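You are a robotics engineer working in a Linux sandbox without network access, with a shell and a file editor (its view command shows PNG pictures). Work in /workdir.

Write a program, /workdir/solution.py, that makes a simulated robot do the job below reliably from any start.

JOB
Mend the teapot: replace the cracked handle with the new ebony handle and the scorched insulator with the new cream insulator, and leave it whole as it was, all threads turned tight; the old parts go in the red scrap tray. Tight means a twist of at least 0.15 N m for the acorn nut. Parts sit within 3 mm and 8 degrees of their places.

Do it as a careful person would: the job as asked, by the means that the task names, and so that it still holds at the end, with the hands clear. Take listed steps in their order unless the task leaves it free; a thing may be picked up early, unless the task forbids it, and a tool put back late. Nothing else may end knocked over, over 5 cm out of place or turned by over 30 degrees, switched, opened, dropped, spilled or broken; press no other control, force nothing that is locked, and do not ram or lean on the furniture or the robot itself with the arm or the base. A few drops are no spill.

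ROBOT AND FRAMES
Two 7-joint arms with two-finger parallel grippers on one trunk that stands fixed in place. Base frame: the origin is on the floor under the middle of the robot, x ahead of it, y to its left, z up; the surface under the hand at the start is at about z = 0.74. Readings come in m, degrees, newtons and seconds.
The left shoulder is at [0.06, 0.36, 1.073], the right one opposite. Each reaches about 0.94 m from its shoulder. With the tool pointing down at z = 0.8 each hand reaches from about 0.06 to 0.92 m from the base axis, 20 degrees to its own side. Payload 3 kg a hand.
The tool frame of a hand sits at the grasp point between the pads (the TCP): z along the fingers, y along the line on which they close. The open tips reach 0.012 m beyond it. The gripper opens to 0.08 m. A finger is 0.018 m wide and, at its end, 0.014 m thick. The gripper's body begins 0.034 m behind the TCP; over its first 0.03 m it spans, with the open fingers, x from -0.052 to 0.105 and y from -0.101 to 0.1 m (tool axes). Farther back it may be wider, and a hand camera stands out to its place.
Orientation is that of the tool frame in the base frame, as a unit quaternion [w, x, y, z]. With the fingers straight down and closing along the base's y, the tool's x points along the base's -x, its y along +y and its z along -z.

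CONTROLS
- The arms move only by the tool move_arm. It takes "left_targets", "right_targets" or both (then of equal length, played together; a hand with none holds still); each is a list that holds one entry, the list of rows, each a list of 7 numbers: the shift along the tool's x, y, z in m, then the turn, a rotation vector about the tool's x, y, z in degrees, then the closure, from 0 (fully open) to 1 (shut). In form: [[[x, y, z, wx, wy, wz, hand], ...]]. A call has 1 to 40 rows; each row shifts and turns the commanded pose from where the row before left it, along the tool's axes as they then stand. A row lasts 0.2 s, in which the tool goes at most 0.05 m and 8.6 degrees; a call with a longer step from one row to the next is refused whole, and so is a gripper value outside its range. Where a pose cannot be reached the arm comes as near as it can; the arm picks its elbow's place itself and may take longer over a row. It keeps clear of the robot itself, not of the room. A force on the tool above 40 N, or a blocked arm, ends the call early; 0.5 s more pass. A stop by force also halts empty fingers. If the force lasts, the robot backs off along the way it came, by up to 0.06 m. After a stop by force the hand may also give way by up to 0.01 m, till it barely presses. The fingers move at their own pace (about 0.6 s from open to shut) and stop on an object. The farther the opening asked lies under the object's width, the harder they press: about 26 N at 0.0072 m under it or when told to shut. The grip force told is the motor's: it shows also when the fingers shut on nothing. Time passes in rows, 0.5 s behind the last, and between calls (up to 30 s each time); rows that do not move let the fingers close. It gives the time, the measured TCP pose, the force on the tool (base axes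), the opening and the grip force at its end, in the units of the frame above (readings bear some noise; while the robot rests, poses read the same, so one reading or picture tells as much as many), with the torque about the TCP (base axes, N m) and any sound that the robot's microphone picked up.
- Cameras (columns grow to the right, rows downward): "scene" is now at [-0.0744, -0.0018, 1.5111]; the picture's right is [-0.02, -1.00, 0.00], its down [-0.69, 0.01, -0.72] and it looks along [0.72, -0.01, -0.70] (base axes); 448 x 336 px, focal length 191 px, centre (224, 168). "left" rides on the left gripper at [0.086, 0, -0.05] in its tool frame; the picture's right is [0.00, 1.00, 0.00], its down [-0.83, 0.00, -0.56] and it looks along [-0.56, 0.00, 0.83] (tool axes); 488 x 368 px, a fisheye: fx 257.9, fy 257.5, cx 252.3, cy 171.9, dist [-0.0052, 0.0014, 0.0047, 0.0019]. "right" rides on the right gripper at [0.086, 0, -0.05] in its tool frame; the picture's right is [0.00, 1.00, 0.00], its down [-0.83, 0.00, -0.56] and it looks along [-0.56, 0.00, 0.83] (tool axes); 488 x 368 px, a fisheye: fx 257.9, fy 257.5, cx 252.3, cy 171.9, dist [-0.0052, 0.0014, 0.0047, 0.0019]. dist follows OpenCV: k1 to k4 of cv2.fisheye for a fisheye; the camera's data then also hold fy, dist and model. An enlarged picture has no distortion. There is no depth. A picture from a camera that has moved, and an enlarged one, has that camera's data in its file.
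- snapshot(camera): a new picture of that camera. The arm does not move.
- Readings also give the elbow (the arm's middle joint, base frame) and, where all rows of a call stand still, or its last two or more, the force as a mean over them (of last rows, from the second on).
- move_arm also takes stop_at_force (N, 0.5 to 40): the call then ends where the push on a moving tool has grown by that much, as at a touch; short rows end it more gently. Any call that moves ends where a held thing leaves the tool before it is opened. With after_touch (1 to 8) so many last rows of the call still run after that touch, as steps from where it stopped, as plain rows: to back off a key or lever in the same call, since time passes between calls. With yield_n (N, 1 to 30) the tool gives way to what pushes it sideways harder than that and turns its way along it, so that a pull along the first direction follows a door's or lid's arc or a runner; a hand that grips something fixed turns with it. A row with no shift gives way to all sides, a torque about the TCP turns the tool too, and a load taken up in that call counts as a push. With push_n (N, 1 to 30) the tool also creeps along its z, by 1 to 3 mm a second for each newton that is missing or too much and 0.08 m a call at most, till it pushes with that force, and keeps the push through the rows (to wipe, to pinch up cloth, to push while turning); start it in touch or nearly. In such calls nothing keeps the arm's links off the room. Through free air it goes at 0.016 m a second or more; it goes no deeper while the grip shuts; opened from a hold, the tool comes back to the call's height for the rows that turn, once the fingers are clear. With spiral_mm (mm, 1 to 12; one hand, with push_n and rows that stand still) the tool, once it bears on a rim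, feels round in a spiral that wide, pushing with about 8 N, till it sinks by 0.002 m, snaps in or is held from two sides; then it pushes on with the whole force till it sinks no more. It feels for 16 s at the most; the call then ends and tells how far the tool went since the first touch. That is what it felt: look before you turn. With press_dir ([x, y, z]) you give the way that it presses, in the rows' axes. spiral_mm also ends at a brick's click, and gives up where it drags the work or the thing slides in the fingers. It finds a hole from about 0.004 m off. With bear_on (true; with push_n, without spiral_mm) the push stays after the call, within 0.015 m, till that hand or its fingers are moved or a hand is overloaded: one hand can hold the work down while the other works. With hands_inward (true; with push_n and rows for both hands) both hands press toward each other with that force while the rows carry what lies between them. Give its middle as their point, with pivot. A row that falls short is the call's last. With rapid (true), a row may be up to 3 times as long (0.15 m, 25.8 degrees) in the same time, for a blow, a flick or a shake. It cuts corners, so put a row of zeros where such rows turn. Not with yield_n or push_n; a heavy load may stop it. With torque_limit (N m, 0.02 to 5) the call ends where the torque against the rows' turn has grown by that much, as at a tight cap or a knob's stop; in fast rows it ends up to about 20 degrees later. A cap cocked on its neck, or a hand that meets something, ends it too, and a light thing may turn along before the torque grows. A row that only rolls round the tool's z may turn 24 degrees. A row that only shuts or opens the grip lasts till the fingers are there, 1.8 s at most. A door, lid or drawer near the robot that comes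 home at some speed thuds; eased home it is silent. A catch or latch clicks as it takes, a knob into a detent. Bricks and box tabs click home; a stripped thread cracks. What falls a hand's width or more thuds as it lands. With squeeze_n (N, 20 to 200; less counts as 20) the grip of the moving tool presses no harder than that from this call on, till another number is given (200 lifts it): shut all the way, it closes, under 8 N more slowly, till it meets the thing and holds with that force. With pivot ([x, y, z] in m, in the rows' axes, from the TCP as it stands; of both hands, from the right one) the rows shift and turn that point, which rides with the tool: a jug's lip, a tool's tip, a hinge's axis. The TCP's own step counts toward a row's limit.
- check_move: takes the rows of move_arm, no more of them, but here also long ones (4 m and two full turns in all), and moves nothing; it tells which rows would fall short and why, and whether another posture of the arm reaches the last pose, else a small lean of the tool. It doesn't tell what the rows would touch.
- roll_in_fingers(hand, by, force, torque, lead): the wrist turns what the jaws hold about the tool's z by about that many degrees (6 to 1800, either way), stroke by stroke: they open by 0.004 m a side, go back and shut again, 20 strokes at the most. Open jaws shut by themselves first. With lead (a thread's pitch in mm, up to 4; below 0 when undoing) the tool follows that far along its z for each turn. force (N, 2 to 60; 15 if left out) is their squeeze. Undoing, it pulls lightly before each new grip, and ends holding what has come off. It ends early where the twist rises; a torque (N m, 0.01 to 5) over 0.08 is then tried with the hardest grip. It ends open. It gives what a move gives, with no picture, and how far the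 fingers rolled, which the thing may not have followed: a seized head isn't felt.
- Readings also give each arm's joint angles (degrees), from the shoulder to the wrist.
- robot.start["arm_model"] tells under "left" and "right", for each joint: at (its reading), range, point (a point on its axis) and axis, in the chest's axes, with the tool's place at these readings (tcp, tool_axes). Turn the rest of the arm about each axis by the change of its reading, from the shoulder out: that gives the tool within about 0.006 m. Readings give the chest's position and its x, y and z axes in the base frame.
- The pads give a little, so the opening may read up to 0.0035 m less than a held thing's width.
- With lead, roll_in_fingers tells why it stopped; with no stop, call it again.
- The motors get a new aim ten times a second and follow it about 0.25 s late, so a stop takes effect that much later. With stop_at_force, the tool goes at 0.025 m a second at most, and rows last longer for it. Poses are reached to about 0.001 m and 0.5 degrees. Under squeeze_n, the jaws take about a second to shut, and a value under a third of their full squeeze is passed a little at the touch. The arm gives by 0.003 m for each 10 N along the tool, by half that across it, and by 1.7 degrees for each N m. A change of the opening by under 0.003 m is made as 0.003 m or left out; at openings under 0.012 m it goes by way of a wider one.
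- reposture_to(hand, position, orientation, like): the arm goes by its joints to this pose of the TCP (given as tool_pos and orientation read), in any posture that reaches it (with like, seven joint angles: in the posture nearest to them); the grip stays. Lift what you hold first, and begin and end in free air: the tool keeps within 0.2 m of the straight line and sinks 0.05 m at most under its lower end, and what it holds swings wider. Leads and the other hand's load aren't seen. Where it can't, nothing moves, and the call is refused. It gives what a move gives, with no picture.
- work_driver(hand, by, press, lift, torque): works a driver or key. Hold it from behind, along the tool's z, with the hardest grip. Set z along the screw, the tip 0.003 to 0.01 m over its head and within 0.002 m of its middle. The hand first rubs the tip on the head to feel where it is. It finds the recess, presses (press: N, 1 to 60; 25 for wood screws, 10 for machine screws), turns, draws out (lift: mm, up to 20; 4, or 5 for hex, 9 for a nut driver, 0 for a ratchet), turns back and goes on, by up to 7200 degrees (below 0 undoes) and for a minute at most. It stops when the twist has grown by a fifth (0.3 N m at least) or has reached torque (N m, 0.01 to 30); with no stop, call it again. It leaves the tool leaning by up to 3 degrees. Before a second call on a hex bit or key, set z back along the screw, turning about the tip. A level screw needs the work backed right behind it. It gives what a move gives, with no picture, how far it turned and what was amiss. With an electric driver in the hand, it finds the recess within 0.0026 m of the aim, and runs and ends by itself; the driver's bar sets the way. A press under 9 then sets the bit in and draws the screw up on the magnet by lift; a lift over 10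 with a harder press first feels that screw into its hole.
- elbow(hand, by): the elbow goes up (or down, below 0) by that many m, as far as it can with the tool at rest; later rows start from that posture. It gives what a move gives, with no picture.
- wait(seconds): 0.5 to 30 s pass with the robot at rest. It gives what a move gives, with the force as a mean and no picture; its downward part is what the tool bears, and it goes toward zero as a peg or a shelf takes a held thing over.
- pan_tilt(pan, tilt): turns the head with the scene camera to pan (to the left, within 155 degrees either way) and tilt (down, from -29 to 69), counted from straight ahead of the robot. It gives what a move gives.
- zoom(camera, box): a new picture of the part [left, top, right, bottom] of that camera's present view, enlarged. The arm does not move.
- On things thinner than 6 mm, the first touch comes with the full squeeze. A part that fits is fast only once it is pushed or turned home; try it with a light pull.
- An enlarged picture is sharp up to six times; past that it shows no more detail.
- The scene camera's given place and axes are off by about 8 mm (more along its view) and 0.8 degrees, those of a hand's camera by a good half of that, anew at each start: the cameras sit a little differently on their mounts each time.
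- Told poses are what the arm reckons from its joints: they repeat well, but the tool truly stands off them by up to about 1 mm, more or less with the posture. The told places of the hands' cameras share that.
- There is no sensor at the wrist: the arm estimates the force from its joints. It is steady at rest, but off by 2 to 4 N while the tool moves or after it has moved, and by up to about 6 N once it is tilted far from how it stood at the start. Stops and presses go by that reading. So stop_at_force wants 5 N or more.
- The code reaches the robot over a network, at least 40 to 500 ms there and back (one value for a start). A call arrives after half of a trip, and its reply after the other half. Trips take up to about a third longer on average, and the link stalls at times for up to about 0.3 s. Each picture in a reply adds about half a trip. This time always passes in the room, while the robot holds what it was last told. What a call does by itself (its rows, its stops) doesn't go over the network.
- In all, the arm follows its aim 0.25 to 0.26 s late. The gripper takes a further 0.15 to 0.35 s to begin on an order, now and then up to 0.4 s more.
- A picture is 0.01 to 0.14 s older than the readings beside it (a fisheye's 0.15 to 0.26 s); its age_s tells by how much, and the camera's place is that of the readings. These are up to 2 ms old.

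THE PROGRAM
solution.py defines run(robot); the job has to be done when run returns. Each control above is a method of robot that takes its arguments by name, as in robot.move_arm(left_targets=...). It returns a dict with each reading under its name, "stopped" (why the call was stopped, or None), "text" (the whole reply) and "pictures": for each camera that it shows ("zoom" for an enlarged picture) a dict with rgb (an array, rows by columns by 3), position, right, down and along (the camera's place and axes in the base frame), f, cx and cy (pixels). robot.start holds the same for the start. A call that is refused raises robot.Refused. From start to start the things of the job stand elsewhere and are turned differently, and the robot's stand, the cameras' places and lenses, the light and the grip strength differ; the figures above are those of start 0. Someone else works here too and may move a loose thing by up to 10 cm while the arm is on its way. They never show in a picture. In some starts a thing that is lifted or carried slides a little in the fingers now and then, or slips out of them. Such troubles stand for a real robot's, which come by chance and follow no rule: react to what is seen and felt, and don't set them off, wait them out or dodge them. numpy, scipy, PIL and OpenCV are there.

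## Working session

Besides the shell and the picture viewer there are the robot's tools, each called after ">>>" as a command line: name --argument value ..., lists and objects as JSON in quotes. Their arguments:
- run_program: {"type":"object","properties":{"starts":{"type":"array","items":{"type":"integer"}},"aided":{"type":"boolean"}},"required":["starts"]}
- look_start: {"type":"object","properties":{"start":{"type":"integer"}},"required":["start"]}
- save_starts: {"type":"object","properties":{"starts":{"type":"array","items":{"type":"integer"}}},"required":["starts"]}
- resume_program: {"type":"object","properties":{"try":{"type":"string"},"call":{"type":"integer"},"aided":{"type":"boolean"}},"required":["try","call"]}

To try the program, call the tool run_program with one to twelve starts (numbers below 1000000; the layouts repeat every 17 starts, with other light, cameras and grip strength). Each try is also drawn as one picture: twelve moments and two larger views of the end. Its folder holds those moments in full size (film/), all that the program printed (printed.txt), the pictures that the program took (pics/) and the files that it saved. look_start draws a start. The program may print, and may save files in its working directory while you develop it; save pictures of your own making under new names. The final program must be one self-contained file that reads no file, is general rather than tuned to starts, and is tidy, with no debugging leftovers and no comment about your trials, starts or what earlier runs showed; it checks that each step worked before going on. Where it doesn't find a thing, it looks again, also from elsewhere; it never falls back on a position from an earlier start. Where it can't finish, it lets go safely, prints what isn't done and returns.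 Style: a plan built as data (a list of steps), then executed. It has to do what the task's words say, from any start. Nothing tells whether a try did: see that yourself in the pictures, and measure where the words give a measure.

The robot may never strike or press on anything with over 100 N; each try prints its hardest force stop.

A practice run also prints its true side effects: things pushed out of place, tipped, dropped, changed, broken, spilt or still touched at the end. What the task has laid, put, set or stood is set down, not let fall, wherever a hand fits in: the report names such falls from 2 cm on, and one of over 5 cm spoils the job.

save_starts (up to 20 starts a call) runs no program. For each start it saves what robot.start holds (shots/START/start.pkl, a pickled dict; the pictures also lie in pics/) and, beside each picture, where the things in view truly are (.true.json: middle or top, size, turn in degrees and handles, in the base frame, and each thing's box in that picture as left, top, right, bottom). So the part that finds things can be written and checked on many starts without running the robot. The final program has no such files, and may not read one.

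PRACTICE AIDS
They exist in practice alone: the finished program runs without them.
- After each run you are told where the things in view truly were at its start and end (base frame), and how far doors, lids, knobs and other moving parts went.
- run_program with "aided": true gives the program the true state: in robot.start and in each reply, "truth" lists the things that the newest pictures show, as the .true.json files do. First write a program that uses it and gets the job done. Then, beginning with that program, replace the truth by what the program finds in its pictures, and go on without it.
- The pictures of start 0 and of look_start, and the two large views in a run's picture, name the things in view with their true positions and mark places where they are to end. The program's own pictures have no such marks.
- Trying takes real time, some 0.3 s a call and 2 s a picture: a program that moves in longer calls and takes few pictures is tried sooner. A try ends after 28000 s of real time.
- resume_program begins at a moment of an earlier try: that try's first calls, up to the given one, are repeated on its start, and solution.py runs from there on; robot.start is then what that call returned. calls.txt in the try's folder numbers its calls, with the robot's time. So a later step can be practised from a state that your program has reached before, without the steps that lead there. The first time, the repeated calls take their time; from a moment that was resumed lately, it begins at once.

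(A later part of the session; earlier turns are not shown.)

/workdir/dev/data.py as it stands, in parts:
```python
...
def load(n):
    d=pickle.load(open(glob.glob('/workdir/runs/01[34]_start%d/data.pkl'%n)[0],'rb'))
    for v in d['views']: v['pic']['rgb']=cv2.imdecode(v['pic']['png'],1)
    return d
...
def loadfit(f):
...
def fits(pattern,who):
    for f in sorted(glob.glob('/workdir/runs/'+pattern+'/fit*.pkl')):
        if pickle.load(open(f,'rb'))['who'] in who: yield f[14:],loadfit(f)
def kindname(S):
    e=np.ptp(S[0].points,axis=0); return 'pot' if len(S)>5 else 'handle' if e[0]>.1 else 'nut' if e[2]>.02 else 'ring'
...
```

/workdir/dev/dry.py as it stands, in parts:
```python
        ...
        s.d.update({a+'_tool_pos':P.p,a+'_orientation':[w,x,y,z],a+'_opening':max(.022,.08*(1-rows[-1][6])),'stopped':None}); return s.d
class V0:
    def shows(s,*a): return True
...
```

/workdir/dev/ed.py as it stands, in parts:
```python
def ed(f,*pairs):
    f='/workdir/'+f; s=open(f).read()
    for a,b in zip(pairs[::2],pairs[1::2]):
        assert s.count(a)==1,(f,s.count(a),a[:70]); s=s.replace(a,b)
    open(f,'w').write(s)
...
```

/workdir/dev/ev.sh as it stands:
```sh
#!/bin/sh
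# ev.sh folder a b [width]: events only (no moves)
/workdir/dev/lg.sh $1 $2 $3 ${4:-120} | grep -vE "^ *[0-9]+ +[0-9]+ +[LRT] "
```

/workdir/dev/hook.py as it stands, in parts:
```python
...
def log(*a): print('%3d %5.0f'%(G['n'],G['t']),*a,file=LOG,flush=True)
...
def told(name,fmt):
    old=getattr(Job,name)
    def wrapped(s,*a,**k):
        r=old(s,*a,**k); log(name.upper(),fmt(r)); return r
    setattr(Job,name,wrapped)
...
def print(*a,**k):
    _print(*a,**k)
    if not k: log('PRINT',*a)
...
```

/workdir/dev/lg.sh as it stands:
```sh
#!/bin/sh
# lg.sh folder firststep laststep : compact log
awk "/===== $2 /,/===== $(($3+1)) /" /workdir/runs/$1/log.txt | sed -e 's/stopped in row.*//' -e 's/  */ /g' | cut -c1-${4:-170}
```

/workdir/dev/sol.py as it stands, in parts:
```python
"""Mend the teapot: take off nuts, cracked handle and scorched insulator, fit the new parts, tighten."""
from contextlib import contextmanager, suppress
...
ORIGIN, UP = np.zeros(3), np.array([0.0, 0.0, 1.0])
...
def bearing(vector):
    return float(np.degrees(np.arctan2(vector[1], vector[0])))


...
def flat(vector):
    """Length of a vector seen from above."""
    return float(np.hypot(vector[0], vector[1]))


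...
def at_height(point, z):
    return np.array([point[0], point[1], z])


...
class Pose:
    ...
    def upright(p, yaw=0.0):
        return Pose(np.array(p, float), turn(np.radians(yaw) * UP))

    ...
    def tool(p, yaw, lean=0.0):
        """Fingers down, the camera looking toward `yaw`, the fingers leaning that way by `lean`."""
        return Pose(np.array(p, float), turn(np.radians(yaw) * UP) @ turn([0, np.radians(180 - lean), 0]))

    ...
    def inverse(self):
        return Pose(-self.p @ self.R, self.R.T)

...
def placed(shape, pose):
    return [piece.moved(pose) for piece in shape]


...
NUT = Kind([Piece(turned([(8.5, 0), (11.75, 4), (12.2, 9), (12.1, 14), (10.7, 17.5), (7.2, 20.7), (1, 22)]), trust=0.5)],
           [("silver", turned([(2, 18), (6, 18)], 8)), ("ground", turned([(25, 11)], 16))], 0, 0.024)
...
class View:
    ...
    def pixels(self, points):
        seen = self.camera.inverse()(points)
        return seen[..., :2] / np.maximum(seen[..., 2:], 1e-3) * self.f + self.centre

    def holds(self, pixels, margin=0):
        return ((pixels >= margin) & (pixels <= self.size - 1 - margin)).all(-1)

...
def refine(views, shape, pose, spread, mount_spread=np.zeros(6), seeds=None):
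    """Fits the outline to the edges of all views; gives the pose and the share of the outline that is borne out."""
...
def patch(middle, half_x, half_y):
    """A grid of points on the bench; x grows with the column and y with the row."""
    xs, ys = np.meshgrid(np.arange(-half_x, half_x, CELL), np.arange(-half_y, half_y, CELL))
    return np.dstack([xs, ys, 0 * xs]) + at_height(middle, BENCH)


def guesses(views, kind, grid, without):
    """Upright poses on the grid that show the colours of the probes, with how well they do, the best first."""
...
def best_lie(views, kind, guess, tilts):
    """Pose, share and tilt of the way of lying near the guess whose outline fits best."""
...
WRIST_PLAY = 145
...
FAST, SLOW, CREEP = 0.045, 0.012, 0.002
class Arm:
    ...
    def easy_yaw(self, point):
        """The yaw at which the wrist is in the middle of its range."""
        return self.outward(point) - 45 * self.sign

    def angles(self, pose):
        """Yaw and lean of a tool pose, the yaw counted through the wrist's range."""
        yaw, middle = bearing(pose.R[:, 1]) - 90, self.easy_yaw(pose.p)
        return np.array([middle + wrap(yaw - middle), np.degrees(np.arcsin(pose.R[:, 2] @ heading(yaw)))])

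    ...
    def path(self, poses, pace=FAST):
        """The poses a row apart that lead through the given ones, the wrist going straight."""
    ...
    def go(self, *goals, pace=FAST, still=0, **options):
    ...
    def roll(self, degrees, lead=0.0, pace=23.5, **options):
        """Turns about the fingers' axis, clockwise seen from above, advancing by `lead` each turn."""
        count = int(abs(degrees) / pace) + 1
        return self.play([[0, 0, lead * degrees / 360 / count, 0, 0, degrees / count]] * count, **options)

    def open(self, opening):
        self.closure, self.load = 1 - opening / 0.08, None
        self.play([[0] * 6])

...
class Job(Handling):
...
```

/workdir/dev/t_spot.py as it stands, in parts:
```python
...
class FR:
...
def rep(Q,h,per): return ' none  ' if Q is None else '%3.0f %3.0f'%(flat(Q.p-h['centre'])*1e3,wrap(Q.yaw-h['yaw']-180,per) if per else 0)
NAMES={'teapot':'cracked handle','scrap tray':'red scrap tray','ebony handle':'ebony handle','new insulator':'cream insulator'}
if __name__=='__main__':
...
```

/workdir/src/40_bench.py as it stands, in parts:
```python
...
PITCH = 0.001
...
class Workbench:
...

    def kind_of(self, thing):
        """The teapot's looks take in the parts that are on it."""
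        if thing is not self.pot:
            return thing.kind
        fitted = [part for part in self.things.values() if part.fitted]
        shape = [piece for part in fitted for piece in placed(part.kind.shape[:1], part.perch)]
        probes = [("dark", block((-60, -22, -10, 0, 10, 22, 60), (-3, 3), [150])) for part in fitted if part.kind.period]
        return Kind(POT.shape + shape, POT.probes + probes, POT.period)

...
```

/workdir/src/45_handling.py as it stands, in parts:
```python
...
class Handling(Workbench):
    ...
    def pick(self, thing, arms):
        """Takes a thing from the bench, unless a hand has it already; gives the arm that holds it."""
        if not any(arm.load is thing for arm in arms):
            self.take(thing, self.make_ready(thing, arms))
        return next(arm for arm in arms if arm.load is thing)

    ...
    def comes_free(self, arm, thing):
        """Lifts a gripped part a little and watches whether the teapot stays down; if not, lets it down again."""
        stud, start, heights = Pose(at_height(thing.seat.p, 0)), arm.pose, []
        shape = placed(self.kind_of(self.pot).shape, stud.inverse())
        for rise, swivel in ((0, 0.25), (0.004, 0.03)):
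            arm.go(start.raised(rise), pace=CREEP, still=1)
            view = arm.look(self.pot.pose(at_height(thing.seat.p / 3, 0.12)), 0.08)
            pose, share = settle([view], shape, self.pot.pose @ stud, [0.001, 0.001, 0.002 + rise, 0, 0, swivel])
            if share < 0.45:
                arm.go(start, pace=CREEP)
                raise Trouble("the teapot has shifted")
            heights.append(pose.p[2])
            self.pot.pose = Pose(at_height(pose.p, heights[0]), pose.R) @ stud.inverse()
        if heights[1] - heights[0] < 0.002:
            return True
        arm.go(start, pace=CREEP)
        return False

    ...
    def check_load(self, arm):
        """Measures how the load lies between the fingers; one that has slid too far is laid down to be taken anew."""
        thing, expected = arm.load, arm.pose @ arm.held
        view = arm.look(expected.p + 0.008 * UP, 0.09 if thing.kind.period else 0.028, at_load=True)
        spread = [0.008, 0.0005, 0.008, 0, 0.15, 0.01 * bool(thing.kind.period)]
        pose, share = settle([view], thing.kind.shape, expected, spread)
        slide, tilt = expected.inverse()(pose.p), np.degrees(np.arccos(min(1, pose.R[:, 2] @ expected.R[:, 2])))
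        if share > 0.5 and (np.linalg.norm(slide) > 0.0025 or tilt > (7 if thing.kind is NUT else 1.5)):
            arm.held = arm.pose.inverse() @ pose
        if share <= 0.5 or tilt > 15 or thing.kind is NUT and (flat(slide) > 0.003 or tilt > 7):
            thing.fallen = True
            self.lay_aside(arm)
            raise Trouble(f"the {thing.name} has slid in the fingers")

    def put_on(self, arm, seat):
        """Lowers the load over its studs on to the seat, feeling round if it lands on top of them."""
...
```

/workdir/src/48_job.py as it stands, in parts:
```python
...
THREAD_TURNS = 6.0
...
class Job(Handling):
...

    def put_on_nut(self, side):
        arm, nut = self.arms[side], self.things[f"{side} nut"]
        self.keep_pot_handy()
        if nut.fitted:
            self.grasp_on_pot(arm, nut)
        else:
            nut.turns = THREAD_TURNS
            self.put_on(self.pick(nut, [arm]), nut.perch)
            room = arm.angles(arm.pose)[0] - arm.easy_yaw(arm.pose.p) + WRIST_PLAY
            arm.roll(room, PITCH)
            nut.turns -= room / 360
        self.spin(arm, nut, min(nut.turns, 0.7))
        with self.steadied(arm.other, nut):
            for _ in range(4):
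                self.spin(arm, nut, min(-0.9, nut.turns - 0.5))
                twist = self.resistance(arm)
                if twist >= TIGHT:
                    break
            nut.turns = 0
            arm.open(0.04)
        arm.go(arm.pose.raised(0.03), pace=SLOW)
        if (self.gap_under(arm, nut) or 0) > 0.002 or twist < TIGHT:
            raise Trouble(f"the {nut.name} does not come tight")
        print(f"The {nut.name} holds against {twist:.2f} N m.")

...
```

```bash
cd /workdir && dev/lg.sh 023_start7 15 16 135 | grep -vE "spin|resistance|steadied|roll/play|shut/play|open/play" | cut -c1-135 | grep -vE "go/play" | head -90
```

```text
386 748 ===== 15 turn the left nut on tight
387 752 L travel/go [619.5 350.9 989.6] y-1 o56.3 F [-1.3 1.1 0. ] Tz 0.05
388 753 L arrive/go [620.5 351.1 989.5] y-1 o56.3 F [-1.7 2. 0.4] Tz 0.06
389 753 SPOT left nut [78] [654.8 352. 740. ] yaw 0.0
389 753 BEST_GRIP left awk 3 [-1. 0.] sq True
390 755 L travel/go [655. 351.3 990. ] y-0 o44.2 F [0.5 0.1 0.1] Tz 0.03
391 760 L arrive/go [655.8 352.7 800. ] y-1 o44.2 F [-0.1 0.5 -0.3] Tz 0.18
392 760 FIT take [79] [654.4 352.3 740. ] yaw -0.8 q0.37
392 760 T acorn 659,352,751 43/0
393 762 L grasp/go [654.1 351.8 772.2] y-0 o44.2 F [0.4 2.2 1.3] Tz 0.01
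394 763 L grasp/go [654.6 353.2 754.3] y-1 o44.2 F [0.1 0.8 0.6] Tz 0.01
395 765 L grasp/shut [654.6 352.9 754.4] y-1 o23.6 F [0.3 0.7 0.5] Tz 0.0
396 767 L take/go [654.7 352.7 775.2] y-1 o23.6 F [-1.2 1.1 -0.4] Tz -0.18
397 771 L carry/go [606.9 149.4 948.3] y-46 o23.6 F [-0.8 0.7 -0.2] Tz 0.0
398 772 L arrive/go [606.6 148.8 948.1] y-46 o23.6 F [-0.4 0.2 -1. ] Tz -0.04
400 776 L arrive/go [606.3 149.5 949.4] y8 o23.6 F [-0.9 1.2 -0.8] Tz 0.12
401 776 FIT sight_pot [80, 81] [612.6 105.5 737.9] yaw 98.6 q0.83
401 776 T cream 607,149,873 105/0; cream 620,63,873 -81/0; ebony 614,106,887 -81/0; acorn 610,150,946 51/0
402 776 FIT check_load [82] [609.1 150. 932.7] yaw 8.0 q0.78
402 776 T cream 607,149,873 105/0; ebony 614,106,887 -81/0; acorn 610,150,946 51/0
403 780 L carry/go [536. 348.9 795.4] y8 o23.6 F [-1.5 -0.2 -0.3] Tz 0.04
404 782 L arrive/go [536.6 349.3 770.3] y8 o23.6 F [-1.3 0.3 -0.2] Tz 0.07
405 784 L lower/go [537.6 349.2 755. ] y8 o23.6 F [-1.3 -0.4 1. ] Tz 0.18
406 786 L set_down/open [537. 350.1 754.1] y8 o35.5 F [-1.5 -0.7 0. ] Tz 0.1
407 787 L set_down/go [536.9 348.9 794.5] y8 o35.5 F [ 0.3 -0.4 -1.2] Tz 0.0
407 787 PRINT turn the left nut on tight: the left nut has slid in the fingers
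407 787 TROUBLE
408 787 T ebony 614,106,887 -81/0; acorn 542,350,751 51/0; acorn 440,50,751 -18/0; crack 616,-141,752 -93/0
409 787 T cream 607,149,873 105/0; cream 620,63,873 -81/0; ebony 614,106,887 -81/0; acorn 542,350,751 51/0; acorn 440,50,751 -18/0; cra
410 792 L back_off/go [536.6 348.6 949.3] y8 o35.5 F [-1.1 -1. -0.4] Tz -0.02
411 793 L travel/go [501.4 350.8 989.8] y-1 o35.5 F [1.1 0.6 0.2] Tz 0.05
412 795 L arrive/go [500.3 350.4 990.1] y-1 o35.5 F [0.3 0.4 0.3] Tz 0.08
413 795 SPOT left nut [83] [537.8 350.1 740. ] yaw 0.0
414 798 L travel/go [537.4 351.3 989.7] y79 o35.5 F [-0.7 -0.5 -0.8] Tz 0.01
415 800 L arrive/go [537.8 349.3 980.3] y79 o35.5 F [-0.7 -0.6 -0.3] Tz 0.18
417 804 L travel/go [538.2 350.3 989.9] y-11 o35.5 F [ 0.3 -0.2 -1. ] Tz 0.14
418 805 L arrive/go [538.2 349.8 980.5] y-11 o35.5 F [-0.5 0.6 -1.7] Tz 0.15
420 809 L travel/go [537.5 349.8 990.1] y-101 o35.5 F [-0.8 -0.2 -1.2] Tz 0.04
421 811 L arrive/go [538.1 350.4 979.4] y-101 o35.5 F [ 0.1 -0.9 -0.7] Tz 0.19
423 814 L travel/go [537.5 350. 990.4] y174 o35.5 F [-0.1 1.5 0. ] Tz -0.01
424 816 L arrive/go [537.6 350.5 980.1] y174 o35.5 F [-1.7 1.3 0.9] Tz 0.0
425 816 INSPECT True left nut [84, 85, 86, 87] [540.8 349.8 740. ] yaw 0.0 tilt 0
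425 816 T cream 607,149,873 105/0; cream 620,63,873 -81/0; ebony 614,106,887 -81/0; acorn 542,350,751 51/0; acorn 440,50,751 -18/0; cra
425 816 BEST_GRIP left awk 2 [-1. 0.] sq True
426 823 L travel/go [541.3 350.1 990.1] y-1 o43.5 F [ 0.3 0.5 -1.3] Tz -0.06
427 828 L arrive/go [540.1 350. 798.9] y-1 o43.5 F [ 0.4 -0.7 0.7] Tz 0.16
428 828 FIT take [88] [538. 349.8 740. ] yaw -1.2 q0.40
428 828 T acorn 542,350,751 51/0
429 829 L grasp/go [538.1 349.5 772.8] y-1 o43.5 F [-0.3 -0.2 0.6] Tz 0.05
430 831 L grasp/go [537.7 349.6 754.7] y-1 o43.5 F [-0.3 -0.4 0.3] Tz 0.13
431 833 L grasp/shut [537.6 349.7 754.5] y-1 o24.1 F [-0.6 -0.1 0.1] Tz 0.17
432 835 L take/go [537.7 348.6 774. ] y-1 o24.1 F [-0.4 -0.7 -1.5] Tz -0.07
433 839 L carry/go [605.7 147.9 948.7] y-46 o24.1 F [-1.6 0.2 0.6] Tz -0.04
434 840 L arrive/go [605.5 149.7 949.2] y-46 o24.1 F [-1. 0.4 0. ] Tz -0.1
436 844 L arrive/go [606.4 148.5 949.4] y8 o24.1 F [-0.5 1.2 -0.6] Tz -0.08
437 844 FIT sight_pot [89, 90] [612.8 105.4 738.2] yaw 98.6 q0.82
437 844 T cream 607,149,873 105/0; cream 620,63,873 -81/0; ebony 614,106,887 -81/0; acorn 610,149,946 61/1
438 844 FIT check_load [91] [608.7 148.9 933.2] yaw 8.5 q0.75
438 844 T cream 607,149,873 105/0; ebony 614,106,887 -81/0; acorn 610,149,946 61/1
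439 846 L put_on/go [602.5 148.3 929.9] y8 o24.1 F [-0.1 0.6 -0.4] Tz 0.05
440 847 L peck/go [602.3 152.6 920.9] y8 o24.1 F [-0.8 0.3 0.1] Tz 0.06
441 849 L lower/go [602.2 152. 917.9] y8 o24.1 F [-0.6 0.7 0.9] Tz 0.04 STOP 
442 850 L peck/go [602.8 148.9 920.2] y9 o24.1 F [-0.8 1. -0.8] Tz -0.01
443 852 L lower/go [602.9 148. 914.7] y8 o24.1 F [-1.4 1.1 3.8] Tz 0.1
444 855 L put_on_nut/roll [603. 146.8 913.4] y149 o24.1 F [ 1.4 -2.9 3.1] Tz 0.14
500 966 L put_on_nut/open [606.8 148.4 906.3] y163 o40.1 F [ 0.1 0.3 -1.7] Tz 0.04
503 974 L put_on_nut/go [605.5 144.3 935.7] y163 o40.1 F [-0.3 -0.2 -2.4] Tz -0.02
504 982 L travel/go [606.5 149.8 990.3] y49 o56.1 F [-0.6 -0.4 -0.6] Tz 0.02
505 984 L arrive/go [605.9 149.1 949. ] y48 o56.1 F [-1.3 -1.6 1.3] Tz 0.07
507 988 L arrive/go [606.1 148.8 948.9] y-31 o56.1 F [-0.3 0.5 -0.2] Tz -0.05
508 988 FIT sight_pot [92, 93] [613. 105.7 737.6] yaw 97.1 q0.74
508 988 T cream 611,149,873 103/0; cream 620,62,873 -82/0; ebony 614,106,887 -83/0; acorn 610,149,906 -172/0
508 988 FIT gap_under [92, 93] [608.2 149.1 893.1] yaw 96.6 q0.78
508 988 T cream 611,149,873 103/0; ebony 614,106,887 -83/0; acorn 610,149,906 -172/0
508 988 GAP_UNDER 0.5
508 988 PRINT The left nut holds against 0.30 N m.
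508 988 ===== 16 turn the right nut on tight
509 991 L travel/go [409.7 75.5 990.6] y-39 o56.1 F [ 0.6 0.3 -0.6] Tz -0.11
510 992 L arrive/go [409.5 76. 990.7] y-40 o56.1 F [-0.5 0.5 -0.8] Tz -0.05
511 992 SPOT right nut [94] [437.6 53.2 740. ] yaw 0.0
511 992 BEST_GRIP right awk 3 [48. 0.] sq True
512 996 L park/go [ 407.1 580.1 1120.5] y-0 o56.1 F [-1.8 0.4 0.7] Tz -0.1
513 1001 R travel/go [441.8 52.8 993.3] y47 o44.5 F [-0.1 0.8 -0.4] Tz -0.04
514 1006 R arrive/go [437.5 53.9 799.1] y47 o44.5 F [-0.8 -0.1 0.3] Tz -0.09
515 1006 FIT take [95] [440.3 50.8 740. ] yaw 47.6 q0.44
515 1006 T acorn 440,50,751 -18/0
516 1008 R grasp/go [440.1 50.3 772.1] y48 o44.5 F [0.1 2.2 1.9] Tz 0.21
517 1010 R grasp/go [440.2 51.5 754.4] y48 o44.5 F [0.3 1.6 1.7] Tz 0.05
518 1012 R grasp/shut [440.2 51.4 754.4] y48 o23.5 F [0.2 1.5 1.8] Tz 0.03
519 1013 R take/go [441.5 49.9 774.8] y48 o23.5 F [ 1.3 -0.1 -0.4] Tz -0.02
```

```bash
cd /workdir && for s in 19 21 12 32 33 7; do echo -n "$s: "; dev/lg.sh 023_start$s 1 18 | awk '$3=="L"||$3=="R"{a=$3} /FIT sight_pot/{gsub(/[][]/,""); printf "%s%.1f ",a,$(NF-3)-740} END{print ""}'; done; cat > /tmp/t.py <<'EOF'
import sys,time; sys.path.insert(0,'/workdir/dev')
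from t_spot import *
for f,d in list(fits('023*',('calibrate',)))+list(fits('0[12][078]_start7',('calibrate',))):
    e=d['views'][0].mount.error; print(f,(e.p*1e3).round(1),Rotation.from_matrix(e.R).as_rotvec(degrees=True).round(2),'q%.2f'%d['q'],'tilt',np.degrees(d['pose'].R[:2,2]).round(2),[round(v.f) for v in d['views']],[round(refine([v],d['shape'],d['pose'],[1e-5]*6)[1],2) for v in d['views']])
EOF
python3 /tmp/t.py
```

```text
19: L-0.3 L-0.1 R0.0 R0.2 R0.7 R0.2 R0.2 R1.1 R0.7 R0.6 
21: R0.4 L-0.2 R-0.1 R-0.4 R-0.5 R0.3 R0.3 R0.1 R-0.4 R0.3 
12: L-0.1 R0.0 R0.0 R0.4 R0.3 R-0.2 R0.3 L0.7 L0.5 L0.6 L-0.6 L-0.6 L-0.9 R0.1 R0.3 
32: L0.1 L0.0 R0.0 R-0.1 R-0.2 R0.0 R0.0 R0.1 R-0.1 R0.1 
33: L0.1 L-0.4 R-0.4 R-0.3 R0.2 R0.2 R0.2 R0.2 R-0.2 R-0.9 R-0.8 L-0.7 L-1.1 L-0.8 L-0.9 R-1.1 R-1.3 L-1.2 
7: L0.2 L0.3 R0.0 R0.0 R0.0 R-0.2 R-0.3 R0.2 L0.5 L0.1 L-2.0 L-2.3 L-2.1 L-1.8 L-2.4 R0.0 R-0.2 R-0.2 L-2.6 
023_start12/fit008.pkl [-3.4  1.6 11.3] [-0.09 -0.13 -0.01] q0.81 tilt [ 0.01 -0.01] [363, 337, 336, 336] [0.86, 0.82, 0.74, 0.81]
023_start12/fit012.pkl [-2.9  3.2  3.2] [-0.48  0.25  0.22] q0.86 tilt [-0.  0.] [361, 332, 336, 335] [0.86, 0.86, 0.85, 0.86]
023_start19/fit008.pkl [2.2 2.2 9. ] [-0.4   0.22  0.13] q0.84 tilt [-0.  0.] [362, 334, 334, 336] [0.85, 0.83, 0.82, 0.86]
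023_start19/fit012.pkl [ -3.6   3.8 -10.5] [-0.29 -0.17 -0.04] q0.85 tilt [-0.01  0.  ] [363, 347, 352, 291] [0.82, 0.86, 0.84, 0.86]
023_start21/fit008.pkl [ 1.1  1.6 -9.7] [ 0.33 -0.64 -0.34] q0.83 tilt [-0.03 -0.04] [360, 342, 343, 328] [0.88, 0.82, 0.85, 0.79]
023_start21/fit012.pkl [3.8 4.4 7.7] [-0.11 -0.74 -0.31] q0.82 tilt [-0.02 -0.02] [360, 333, 334, 335] [0.85, 0.84, 0.82, 0.79]
023_start32/fit008.pkl [ 2.5 -2.8  1.6] [-0.21 -0.18 -0.05] q0.85 tilt [-0.02 -0.03] [360, 334, 334, 333] [0.9, 0.85, 0.87, 0.81]
023_start32/fit018.pkl [ 2.   0.7 -1.5] [-0.05 -0.23 -0.2 ] q0.85 tilt [-0.03 -0.01] [368, 356, 354, 254] [0.84, 0.85, 0.85, 0.85]
023_start33/fit008.pkl [-1.1 -0.1  6.1] [-0.41 -0.2   0.03] q0.86 tilt [ 0.   -0.02] [360, 336, 336, 334] [0.83, 0.87, 0.86, 0.86]
023_start33/fit012.pkl [1.8 4.7 4.2] [-0.05 -0.13 -0.12] q0.84 tilt [-0.01 -0.01] [447, 370, 369, 166] [0.87, 0.85, 0.84, 0.82]
023_start7/fit008.pkl [  9.4   0.3 -13.5] [ 0.37 -0.27 -0.07] q0.84 tilt [-0.02 -0.02] [360, 331, 334, 332] [0.9, 0.82, 0.79, 0.86]
023_start7/fit012.pkl [ 0.6  0.3 -4. ] [-0.17 -0.15  0.03] q0.86 tilt [-0.   -0.01] [360, 336, 334, 335] [0.83, 0.86, 0.86, 0.86]
017_start7/fit008.pkl [  9.5   0.4 -13.5] [ 0.39 -0.3  -0.11] q0.85 tilt [-0.01 -0.02] [358, 330, 330, 330] [0.88, 0.83, 0.8, 0.87]
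017_start7/fit012.pkl [ 0.7  0.2 -3.9] [-0.21 -0.18  0.08] q0.84 tilt [-0.   -0.02] [362, 335, 334, 335] [0.84, 0.85, 0.88, 0.83]
018_start7/fit008.pkl [  9.4   0.1 -13.3] [ 0.34 -0.29 -0.1 ] q0.84 tilt [-0.01 -0.02] [358, 332, 333, 332] [0.88, 0.82, 0.81, 0.88]
018_start7/fit012.pkl [ 0.4  0.2 -4. ] [-0.18 -0.13  0.12] q0.85 tilt [-0.   -0.02] [358, 336, 336, 334] [0.84, 0.84, 0.87, 0.84]
020_start7/fit008.pkl [  9.3   0.5 -13.5] [ 0.43 -0.25 -0.09] q0.84 tilt [-0.01 -0.02] [360, 331, 330, 332] [0.9, 0.82, 0.78, 0.88]
020_start7/fit012.pkl [ 0.4  0.1 -3.9] [-0.2  -0.07  0.  ] q0.85 tilt [ 0.   -0.02] [360, 335, 336, 339] [0.84, 0.85, 0.87, 0.85]
```

```bash
cd /workdir && cat > /tmp/t.py <<'EOF'
import sys,time; sys.path.insert(0,'/workdir/dev')
from t_spot import *
for f,d in list(fits('023_start7',('sight_pot',)))[7:13]:
    print(f[-7:-4],'z %.1f'%(d['pose'].p[2]*1e3-740),[(v.told.inverse()(v.pic['position'])*1e3).round(1) for v in d['views']],[(round(v.f),v.centre.round(0)) for v in d['views']])
    for v in d['views']:
        P,q=refine([v],d['shape'],d['pose'],[.005,.005,.005,0,0,.02]); T=[t for t in v.truth if t['name']=='silver teapot'][0]
        print('    ',((P([.0255,0,.082])-T['centre'])*1e3).round(1),'%.2f'%q,'cam yaw %d'%bearing(v.told.R[:,2]))
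EOF
python3 /tmp/t.py; dev/lg.sh 023_start7 14 14 120 | grep -v " T " | head -24; ls runs/023_start7 | grep -v pkl; sed -n 365p runs/023_start7/calls.txt | cut -c1-200
```

```text
055 z 0.2 [array([0.3, 0.2, 0.4]), array([ 0.3, -0.6, -0.3])] [(407, array([324., 183.])), (336, array([331., 305.]))]
     [-0.1  0.6  0.2] 0.69 cam yaw -31
     [0.1 0.5 0.1] 0.78 cam yaw 48
067 z 0.5 [array([-0.1, -0.1,  0. ]), array([ 0. , -0.2, -0.2])] [(430, array([334., 166.])), (388, array([373., 237.]))]
     [ 0.1 -2.2 -0.3] 0.72 cam yaw -46
     [ 0.5 -1.4 -0.4] 0.70 cam yaw 7
074 z -2.0 [array([-0. ,  0.1, -0.1]), array([-0.1, -0.1, -0.3])] [(418, array([272., 235.])), (415, array([276., 236.]))]
     [-1.3  0.1 -2.2] 0.71 cam yaw 13
     [-1.3  0.1 -2.3] 0.74 cam yaw -42
081 z -2.1 [array([-0.1,  0.2, -0. ]), array([-0.4, -0.2,  0. ])] [(434, array([336., 165.])), (390, array([375., 236.]))]
     [-0.8 -1.  -3.1] 0.77 cam yaw -46
     [-0.7 -0.2 -2.5] 0.84 cam yaw 8
090 z -1.8 [array([-0. ,  0.1, -0.2]), array([-0. , -0.6, -0.1])] [(439, array([336., 162.])), (390, array([372., 238.]))]
     [-0.5 -1.4 -3.2] 0.77 cam yaw -46
     [-0.3 -0.3 -2.4] 0.83 cam yaw 8
103 z -0.0 [array([ 0.2, -0.7, -0.9]), array([-0.1, -0.1, -0. ])] [(388, array([178., 248.])), (310, array([128., 310.]))]
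     [-0.6  1.7 -0.7] 0.80 cam yaw 62
     [-0.7  0.8 -0. ] 0.77 cam yaw 6
360 698 ===== 14 fit the ebony handle
361 701 L travel/go [413.6 283.1 990.5] y-12 o56.4 F [ 1.5 -1.6 -0.9] Tz 0.13
362 703 L arrive/go [413.5 283.6 989.2] y-12 o56.4 F [ 0.8 -1.2 -0.2] Tz 0.07
363 703 SPOT ebony handle [71] [451.9 275.7 740. ] yaw 9.6
363 703 BEST_GRIP left awk 2 [10. 0.] sq True
364 705 L travel/go [451.5 275.9 989.8] y9 o44.4 F [-2.1 1.4 -0.3] Tz 0.05
365 710 L arrive/go [453.1 275.1 799.7] y10 o44.4 F [-1.2 0.6 1.1] Tz 0.07
366 710 FIT take [72] [450.4 274.7 740. ] yaw 9.5 q0.86
367 712 L grasp/go [450.3 275.1 772.2] y10 o44.4 F [-1.7 -0.3 0.4] Tz 0.13
368 713 L grasp/go [450.4 274.7 754.7] y9 o44.4 F [-0.9 1.3 1.6] Tz 0.15
369 715 L grasp/shut [450.3 274.6 754.6] y9 o21.4 F [-1.2 1.3 2.4] Tz 0.13
370 716 L take/go [450.5 275.3 774.4] y9 o21.4 F [-1. 1.5 -0.9] Tz -0.17
371 720 L carry/go [612. 104.6 948.6] y13 o21.4 F [-2.3 -0.2 -1.2] Tz 0.03
372 722 L arrive/go [612.7 103.4 949. ] y13 o21.4 F [-1.7 0.1 -1.2] Tz 0.03
374 726 L arrive/go [612.9 104.9 949.3] y-42 o21.3 F [-1.2 0. -0.5] Tz -0.12
375 726 FIT sight_pot [73, 74] [612.3 105.9 738. ] yaw 98.4 q0.70
376 726 FIT check_load [75] [613.6 104.3 931.2] yaw -42.0 q1.00
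377 729 L put_on/go [612.2 107.6 931.9] y-81 o21.3 F [-0.8 0.3 -0.4] Tz 0.0
378 730 L peck/go [612.2 106.5 922.5] y-82 o21.3 F [-0.8 0.7 -1.3] Tz 0.08
379 734 L lower/go [612.7 105.8 895.2] y-81 o21.3 F [ 1. 1. -0.3] Tz 0.13 STOP 
380 736 L fit/open [612.7 105.8 895.2] y-81 o36.2 F [ 1. 0.9 -0.5] Tz 0.13
381 737 L fit/go [613.2 106.4 939.9] y-82 o36.2 F [-0.2 0.7 -1.3] Tz -0.19
382 742 L travel/go [612.1 106.5 989.9] y49 o56.3 F [-0.7 0.3 -1. ] Tz 0.03
383 744 L arrive/go [612.5 106. 949. ] y48 o56.3 F [-0.9 -0.8 0.2] Tz 0.27
calls.txt
film
film.png
log.txt
pics
printed.txt
solution.py
trouble206.jpg
trouble207.jpg
trouble227.jpg
trouble228.jpg
trouble248.jpg
trouble249.jpg
trouble408.jpg
trouble409.jpg
trouble521.jpg
trouble522.jpg
trouble560.jpg
trouble561.jpg
365 709.7 s move_arm
```

```bash
cd /workdir && cat > /tmp/e.py <<'EOF'
from ed import *
ed('src/40_bench.py','def kind_of(self, thing):','def kind_of(self, thing, but=None):','if part.fitted]\n        shape','if part.fitted and part is not but]\n        shape')
ed('src/45_handling.py','shape = placed(self.kind_of(self.pot).shape, stud.inverse())','shape = placed(self.kind_of(self.pot, thing).shape, stud.inverse())',
'''0.12)), 0.08)
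''','''0.12)), 0.08)
            view.blockers += placed(thing.kind.shape, arm.pose @ arm.held)
''',
'''        if share > 0.5 and (np.linalg.norm(slide) > 0.0025 or tilt > (7 if thing.kind is NUT else 1.5)):
''','''        blur, wobble = (0.0017, 7) if thing.kind is NUT else (0.001, 1.5)
        if share > 0.5 and (flat(slide) > blur or abs(slide[2]) > 0.002 or tilt > wobble):
''','(flat(slide) > 0.003 or tilt > 7):','(flat(slide) > 0.006 or tilt > wobble):')
ed('src/48_job.py','''            nut.turns = THREAD_TURNS
            self.put_on(self.pick(nut, [arm]), nut.perch)
            room = arm.angles(arm.pose)[0] - arm.easy_yaw(arm.pose.p) + WRIST_PLAY
            arm.roll(room, PITCH)
            nut.turns -= room / 360
''','''            self.start_nut(arm, nut)
''','''    def put_on_nut(self, side):
''','''    def start_nut(self, arm, nut):
        """Sets the nut on its stud and turns it about its own axis, as far as the wrist goes, before letting go."""
        nut.turns = THREAD_TURNS
        self.put_on(self.pick(nut, [arm]), nut.perch)
        axis, room = Pose((arm.pose @ arm.held).p), arm.angles(arm.pose)[0] - arm.easy_yaw(arm.pose.p) + WRIST_PLAY
        arm.go(*(axis @ Pose.upright(-angle / 360 * PITCH * UP, -angle) @ axis.inverse() @ arm.pose
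                 for angle in np.linspace(0, room, int(room / 7.5) + 2)))
        nut.turns -= room / 360
        arm.open(0.034)
        arm.go(Pose.tool(at_height(self.pot.pose(nut.seat.p), arm.pose.p[2]), arm.angles(arm.pose)[0]), pace=CREEP)

    def put_on_nut(self, side):
''')
EOF
PYTHONPATH=dev python3 /tmp/e.py && dev/build.sh && python3 dev/dry.py 1 4 | cut -c1-200
cat > dev/tw.py <<'EOF'
import sys,re
for r in sys.argv[1:]:
    cur=[]
    for l in list(open('/workdir/runs/%s/log.txt'%r))+['']:
        if 'resistance/' in l:
            m=re.search(r' o([\d.]+) .*Tz (\S+)',l)
            if float(m[1])<27: cur.append((float(m[1]),float(m[2])))
        elif cur: print(r[4:],' '.join('%d/%d'%(round(o*10-230),round(t*100)) for o,t in cur)); cur=[]
EOF
python3 dev/tw.py 023_start7 023_start12 023_start33; dev/lg.sh 023_start7 16 16 150 | grep -E "^(5[2-9][0-9]) " | grep -E "STOP|PRINT|INSPECT|FIT|SPOT|  *T acorn|sound|GRIP" | cut -c1-130
```

```text
start7 8/10 10/27 11/17 11/17 10/9 6/2 5/3 3/35 5/46 8/37 11/36 11/38 11/26
start7 10/14 11/32 11/18 11/15 8/10 5/-12 3/15 3/37 6/33 10/33 11/29 11/3 10/9
start12 10/-1 10/14 6/11 2/42 6/55 10/34 10/23 14/14 14/29 10/28 10/18 6/10 2/33
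start12 10/-15 6/-4 2/29 6/17 10/34 10/38 14/17 10/7 10/-2 6/-10 2/11 6/19 10/23
start33 5/-13 3/-13 3/25 6/17 9/15 11/2 12/-2 11/-18 8/-15 4/-22 3/-3 4/28 6/28
start33 11/-9 11/6 11/-7 9/-2 5/-24 3/-10 4/32 6/27 10/8 12/18 11/-3 9/-5 5/-13
520 1016 R carry/go [578. 59. 948.4] y62 o0.0 F [ 0.8 -1. 0.9] Tz 0.01 STOP 
520 1016 PRINT turn the right nut on tight: the right nut has left the fingers
528 1030 SPOT right nut [96] [516.6 56.7 740. ] yaw 0.0
540 1051 INSPECT True right nut [97, 98, 99, 100] [518.3 55. 740. ] yaw 0.0 tilt 0
540 1051 BEST_GRIP right awk 29 [22. 18.] sq True
544 1069 FIT take [101] [518.7 55.9 740. ] yaw 22.2 q0.62
544 1069 T acorn 518,55,751 -11/0
553 1083 FIT sight_pot [102, 103] [614.4 106.7 740. ] yaw 97.3 q0.77
554 1083 FIT check_load [104] [620.8 62.9 932.3] yaw 7.1 q0.62
557 1092 R lower/go [ 439.9 -170.6 758.2] y7 o23.3 F [-0.2 0.4 2. ] Tz 0.04 STOP 
559 1095 PRINT turn the right nut on tight: the right nut has slid in the fingers
565 1102 SPOT right nut [105] [ 435.4 -171.1 740. ] yaw 0.0
577 1124 INSPECT True right nut [106, 107, 108, 109] [ 437.4 -170.6 740. ] yaw 0.0 tilt 0
577 1124 BEST_GRIP right awk 2 [27. 0.] sq True
580 1135 FIT take [110] [ 437.3 -170.9 740. ] yaw 26.7 q0.59
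580 1135 T acorn 437,-171,751 -28/0
589 1150 FIT sight_pot [111, 112] [614.5 106.6 739.8] yaw 97.3 q0.75
590 1150 FIT check_load [113] [620.2 63.6 934.6] yaw 7.5 q0.75
593 1156 R lower/go [620.5 67.3 918.9] y8 o23.6 F [-0.2 0.4 1.6] Tz -0.05 STOP 
595 1159 R lower/go [622. 62.2 915.7] y7 o23.3 F [-0.5 -0.3 2.2] Tz -0.01 STOP Traceback (most recent call last):
  File "/workdir/dev/dry.py", line 57, in <module>
    for n in ([int(a) for a in sys.argv[1:]] or STARTS): dry(n)
                                                         ~~~^^^
  File "/workdir/dev/dry.py", line 52, in dry
    try: step[1](J,*step[2:])
         ~~~~~~~^^^^^^^^^^^^^
  File "/workdir/dev/sol.py", line 1239, in take_off_nut
    if self.comes_free(arm, nut):
       ~~~~~~~~~~~~~~~^^^^^^^^^^
  File "/workdir/dev/sol.py", line 1022, in comes_free
    view.blockers += placed(thing.kind.shape, arm.pose @ arm.held)
    ^^^^^^^^^^^^^
AttributeError: 'V0' object has no attribute 'blockers'
```

```bash
cd /workdir && sed -i 's/^class V0:/class V0:\n    def __init__(s): s.blockers=[]/' dev/dry.py && python3 dev/dry.py 1 4 | cut -c1-200; dev/lg.sh 023_start7 16 16 150 | grep -E "^(54[3-9]|55[0-8]) " | cut -c1-140; cat > /tmp/t2.py <<'EOF'
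import sys,time; sys.path.insert(0,'/workdir/dev')
from t_spot import *
for f,d in fits('023*',('check_load',)):
    e=d['prior']; pose=d['pose']
    print(f[4:-4],kindname(d['shape']),'q%.2f'%d['q'],(e.inverse()(pose.p)*1e3).round(1),'tilt %.1f'%np.degrees(np.arccos(min(1,pose.R[:,2]@e.R[:,2]))))
EOF
python3 /tmp/t2.py
```

```text
1 home 724,-81/85 W660,-52/90(2s) F600,149 F560,-230 Gl3 Gl4 Gl3 Gr3 back 0 t815
4 home 711,-11/37 W672,-16/90 F640,209 F640,-230 Gl60! F800,249 Gl4 Gl5 Gl3 Gr3 back 0 t852
543 1069 R arrive/go [518.3 54.8 801.2] y22 o44.0 F [-0.4 1. 3.2] Tz 0.04
544 1069 FIT take [101] [518.7 55.9 740. ] yaw 22.2 q0.62
544 1069 T acorn 518,55,751 -11/0
545 1071 R grasp/go [518.2 55.2 773.9] y22 o44.0 F [0.4 0.5 2.9] Tz 0.12
546 1072 R grasp/go [518.9 56.3 757.2] y22 o44.0 F [ 0.1 -0.4 1.7] Tz 0.07
547 1074 R grasp/shut [518.8 56.1 757.2] y22 o23.3 F [ 0.1 -0.3 1.8] Tz 0.07
548 1076 R take/go [518.3 56. 777.5] y22 o23.3 F [ 1.8 0.3 -0.5] Tz -0.04
549 1078 R carry/go [618.9 61.4 949.5] y62 o23.3 F [ 0.5 1.3 -0.6] Tz 0.03
550 1080 R arrive/go [619.3 62.2 948.4] y62 o23.3 F [ 0.3 1.5 -0.6] Tz 0.07
552 1083 R arrive/go [618. 62.5 949.3] y7 o23.3 F [0.9 2.9 1.8] Tz -0.02
553 1083 FIT sight_pot [102, 103] [614.4 106.7 740. ] yaw 97.3 q0.77
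553 1083 T cream 611,149,873 103/0; cream 620,62,873 -82/0; ebony 614,106,887 -83/0; acorn 610,149,906 -172/0; acorn 618,62,943 -26/1
554 1083 FIT check_load [104] [620.8 62.9 932.3] yaw 7.1 q0.62
554 1083 T cream 620,62,873 -82/0; ebony 614,106,887 -83/0; acorn 618,62,943 -26/1
555 1088 R carry/go [ 439.3 -169.4 794.2] y7 o23.3 F [2.1 1.1 0.9] Tz 0.14
556 1089 R arrive/go [ 440.5 -170. 772. ] y7 o23.3 F [1.4 1.2 1.1] Tz -0.06
557 1092 R lower/go [ 439.9 -170.6 758.2] y7 o23.3 F [-0.2 0.4 2. ] Tz 0.04 STOP 
558 1093 R set_down/open [ 439.9 -170.6 758.2] y7 o36.4 F [0.2 0.5 1.5] Tz 0.03
start12/fit065 ring q0.92 [-0.2  0.1  0.2] tilt 0.0
start12/fit072 handle q0.92 [-0.2  0.2  0.2] tilt 0.4
start12/fit079 nut q0.82 [ 0.9  0.2 -0.3] tilt 1.9
start12/fit086 nut q0.84 [ 0.1 -0.1  0.7] tilt 0.5
start33/fit073 ring q0.84 [ 1.6 -0.1 -0.7] tilt 0.5
start33/fit082 handle q0.90 [ 0.1  0.1 -0.6] tilt 0.2
start33/fit089 nut q0.90 [ 2.   0.1 -0.5] tilt 0.7
start33/fit096 nut q0.80 [ 1.7  0.  -0.9] tilt 2.3
start7/fit068 ring q0.84 [ 0.2 -0.   0.4] tilt 0.4
start7/fit075 handle q1.00 [ 0.7  0.1 -3.5] tilt 0.3
start7/fit082 nut q0.78 [ 3.   0.1 -2.3] tilt 0.8
start7/fit091 nut q0.75 [ 2.   0.1 -1.7] tilt 3.6
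start7/fit104 nut q0.62 [2.9 0.2 0.2] tilt 9.4
start7/fit113 nut q0.75 [ 0.5  0.1 -0.1] tilt 0.0
```

```bash
cd /workdir && cat > dev/t_margin.py <<'EOF'
import sys,time; sys.path.insert(0,'/workdir/dev')
from t_spot import *
J=Job(FR(0)); R={}
KEY={'left nut':'acorn','right nut':'acorn','cracked handle':'cracked','scorched insulator':'scorched','new insulator':'cream','ebony handle':'ebony','scrap tray':'red scrap'}
for f in sorted(glob.glob('runs/%s/spot*.pkl'%sys.argv[1])):
    w=pickle.load(open(f,'rb'))['who']
    if w not in KEY: continue
    d=loadfit(f)
    if len(d['views'])>1: continue
    v=d['views'][0]; key,K=KEY[w],J.things[w].kind
    T=[t for t in v.truth if key in t['name'] and t['centre'][2]<.8 and v.holds(v.pixels(np.array(t['centre'])),10)]
    for t in T:
        c=np.array(t['centre']); g=[(s,p) for s,p in guesses([v],K,patch(c,.2,.2),[]) if flat(p.p-c)<.02]
        if not g: print(f[5:-4],key,'no guess'); continue
        p,q,tilt=best_lie([v],K,g[0][1],()); R.setdefault(key,[]).append((g[0][0],q,g[0][0]*q,flat(p.p-c)*1e3))
for k,v in R.items(): print(k,len(v),'score/share/merit/err min',np.min(v,0).round(2),'median',np.median(v,0).round(2),'max',np.max(v,0).round(2))
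EOF
python3 dev/t_margin.py '023*'
```

```text
red scrap 43 score/share/merit/err min [0.95 0.79 0.77 0.22] median [0.97 0.88 0.86 0.68] max [0.98 0.99 0.96 3.25]
cream 9 score/share/merit/err min [0.92 0.76 0.72 0.21] median [0.95 0.83 0.77 0.8 ] max [0.96 0.93 0.89 1.5 ]
ebony 10 score/share/merit/err min [0.92 0.77 0.71 0.1 ] median [0.95 1.   0.95 0.69] max [0.99 1.   0.99 1.82]
cracked 3 score/share/merit/err min [0.84 1.   0.84 0.89] median [0.88 1.   0.88 1.55] max [0.9  1.   0.9  2.18]
scorched 3 score/share/merit/err min [0.94 0.9  0.85 1.38] median [0.95 0.9  0.86 1.78] max [0.95 0.92 0.87 2.14]
acorn 9 score/share/merit/err min [0.99 0.47 0.47 2.16] median [0.99 0.61 0.6  2.95] max [1.   0.73 0.72 4.72]
```

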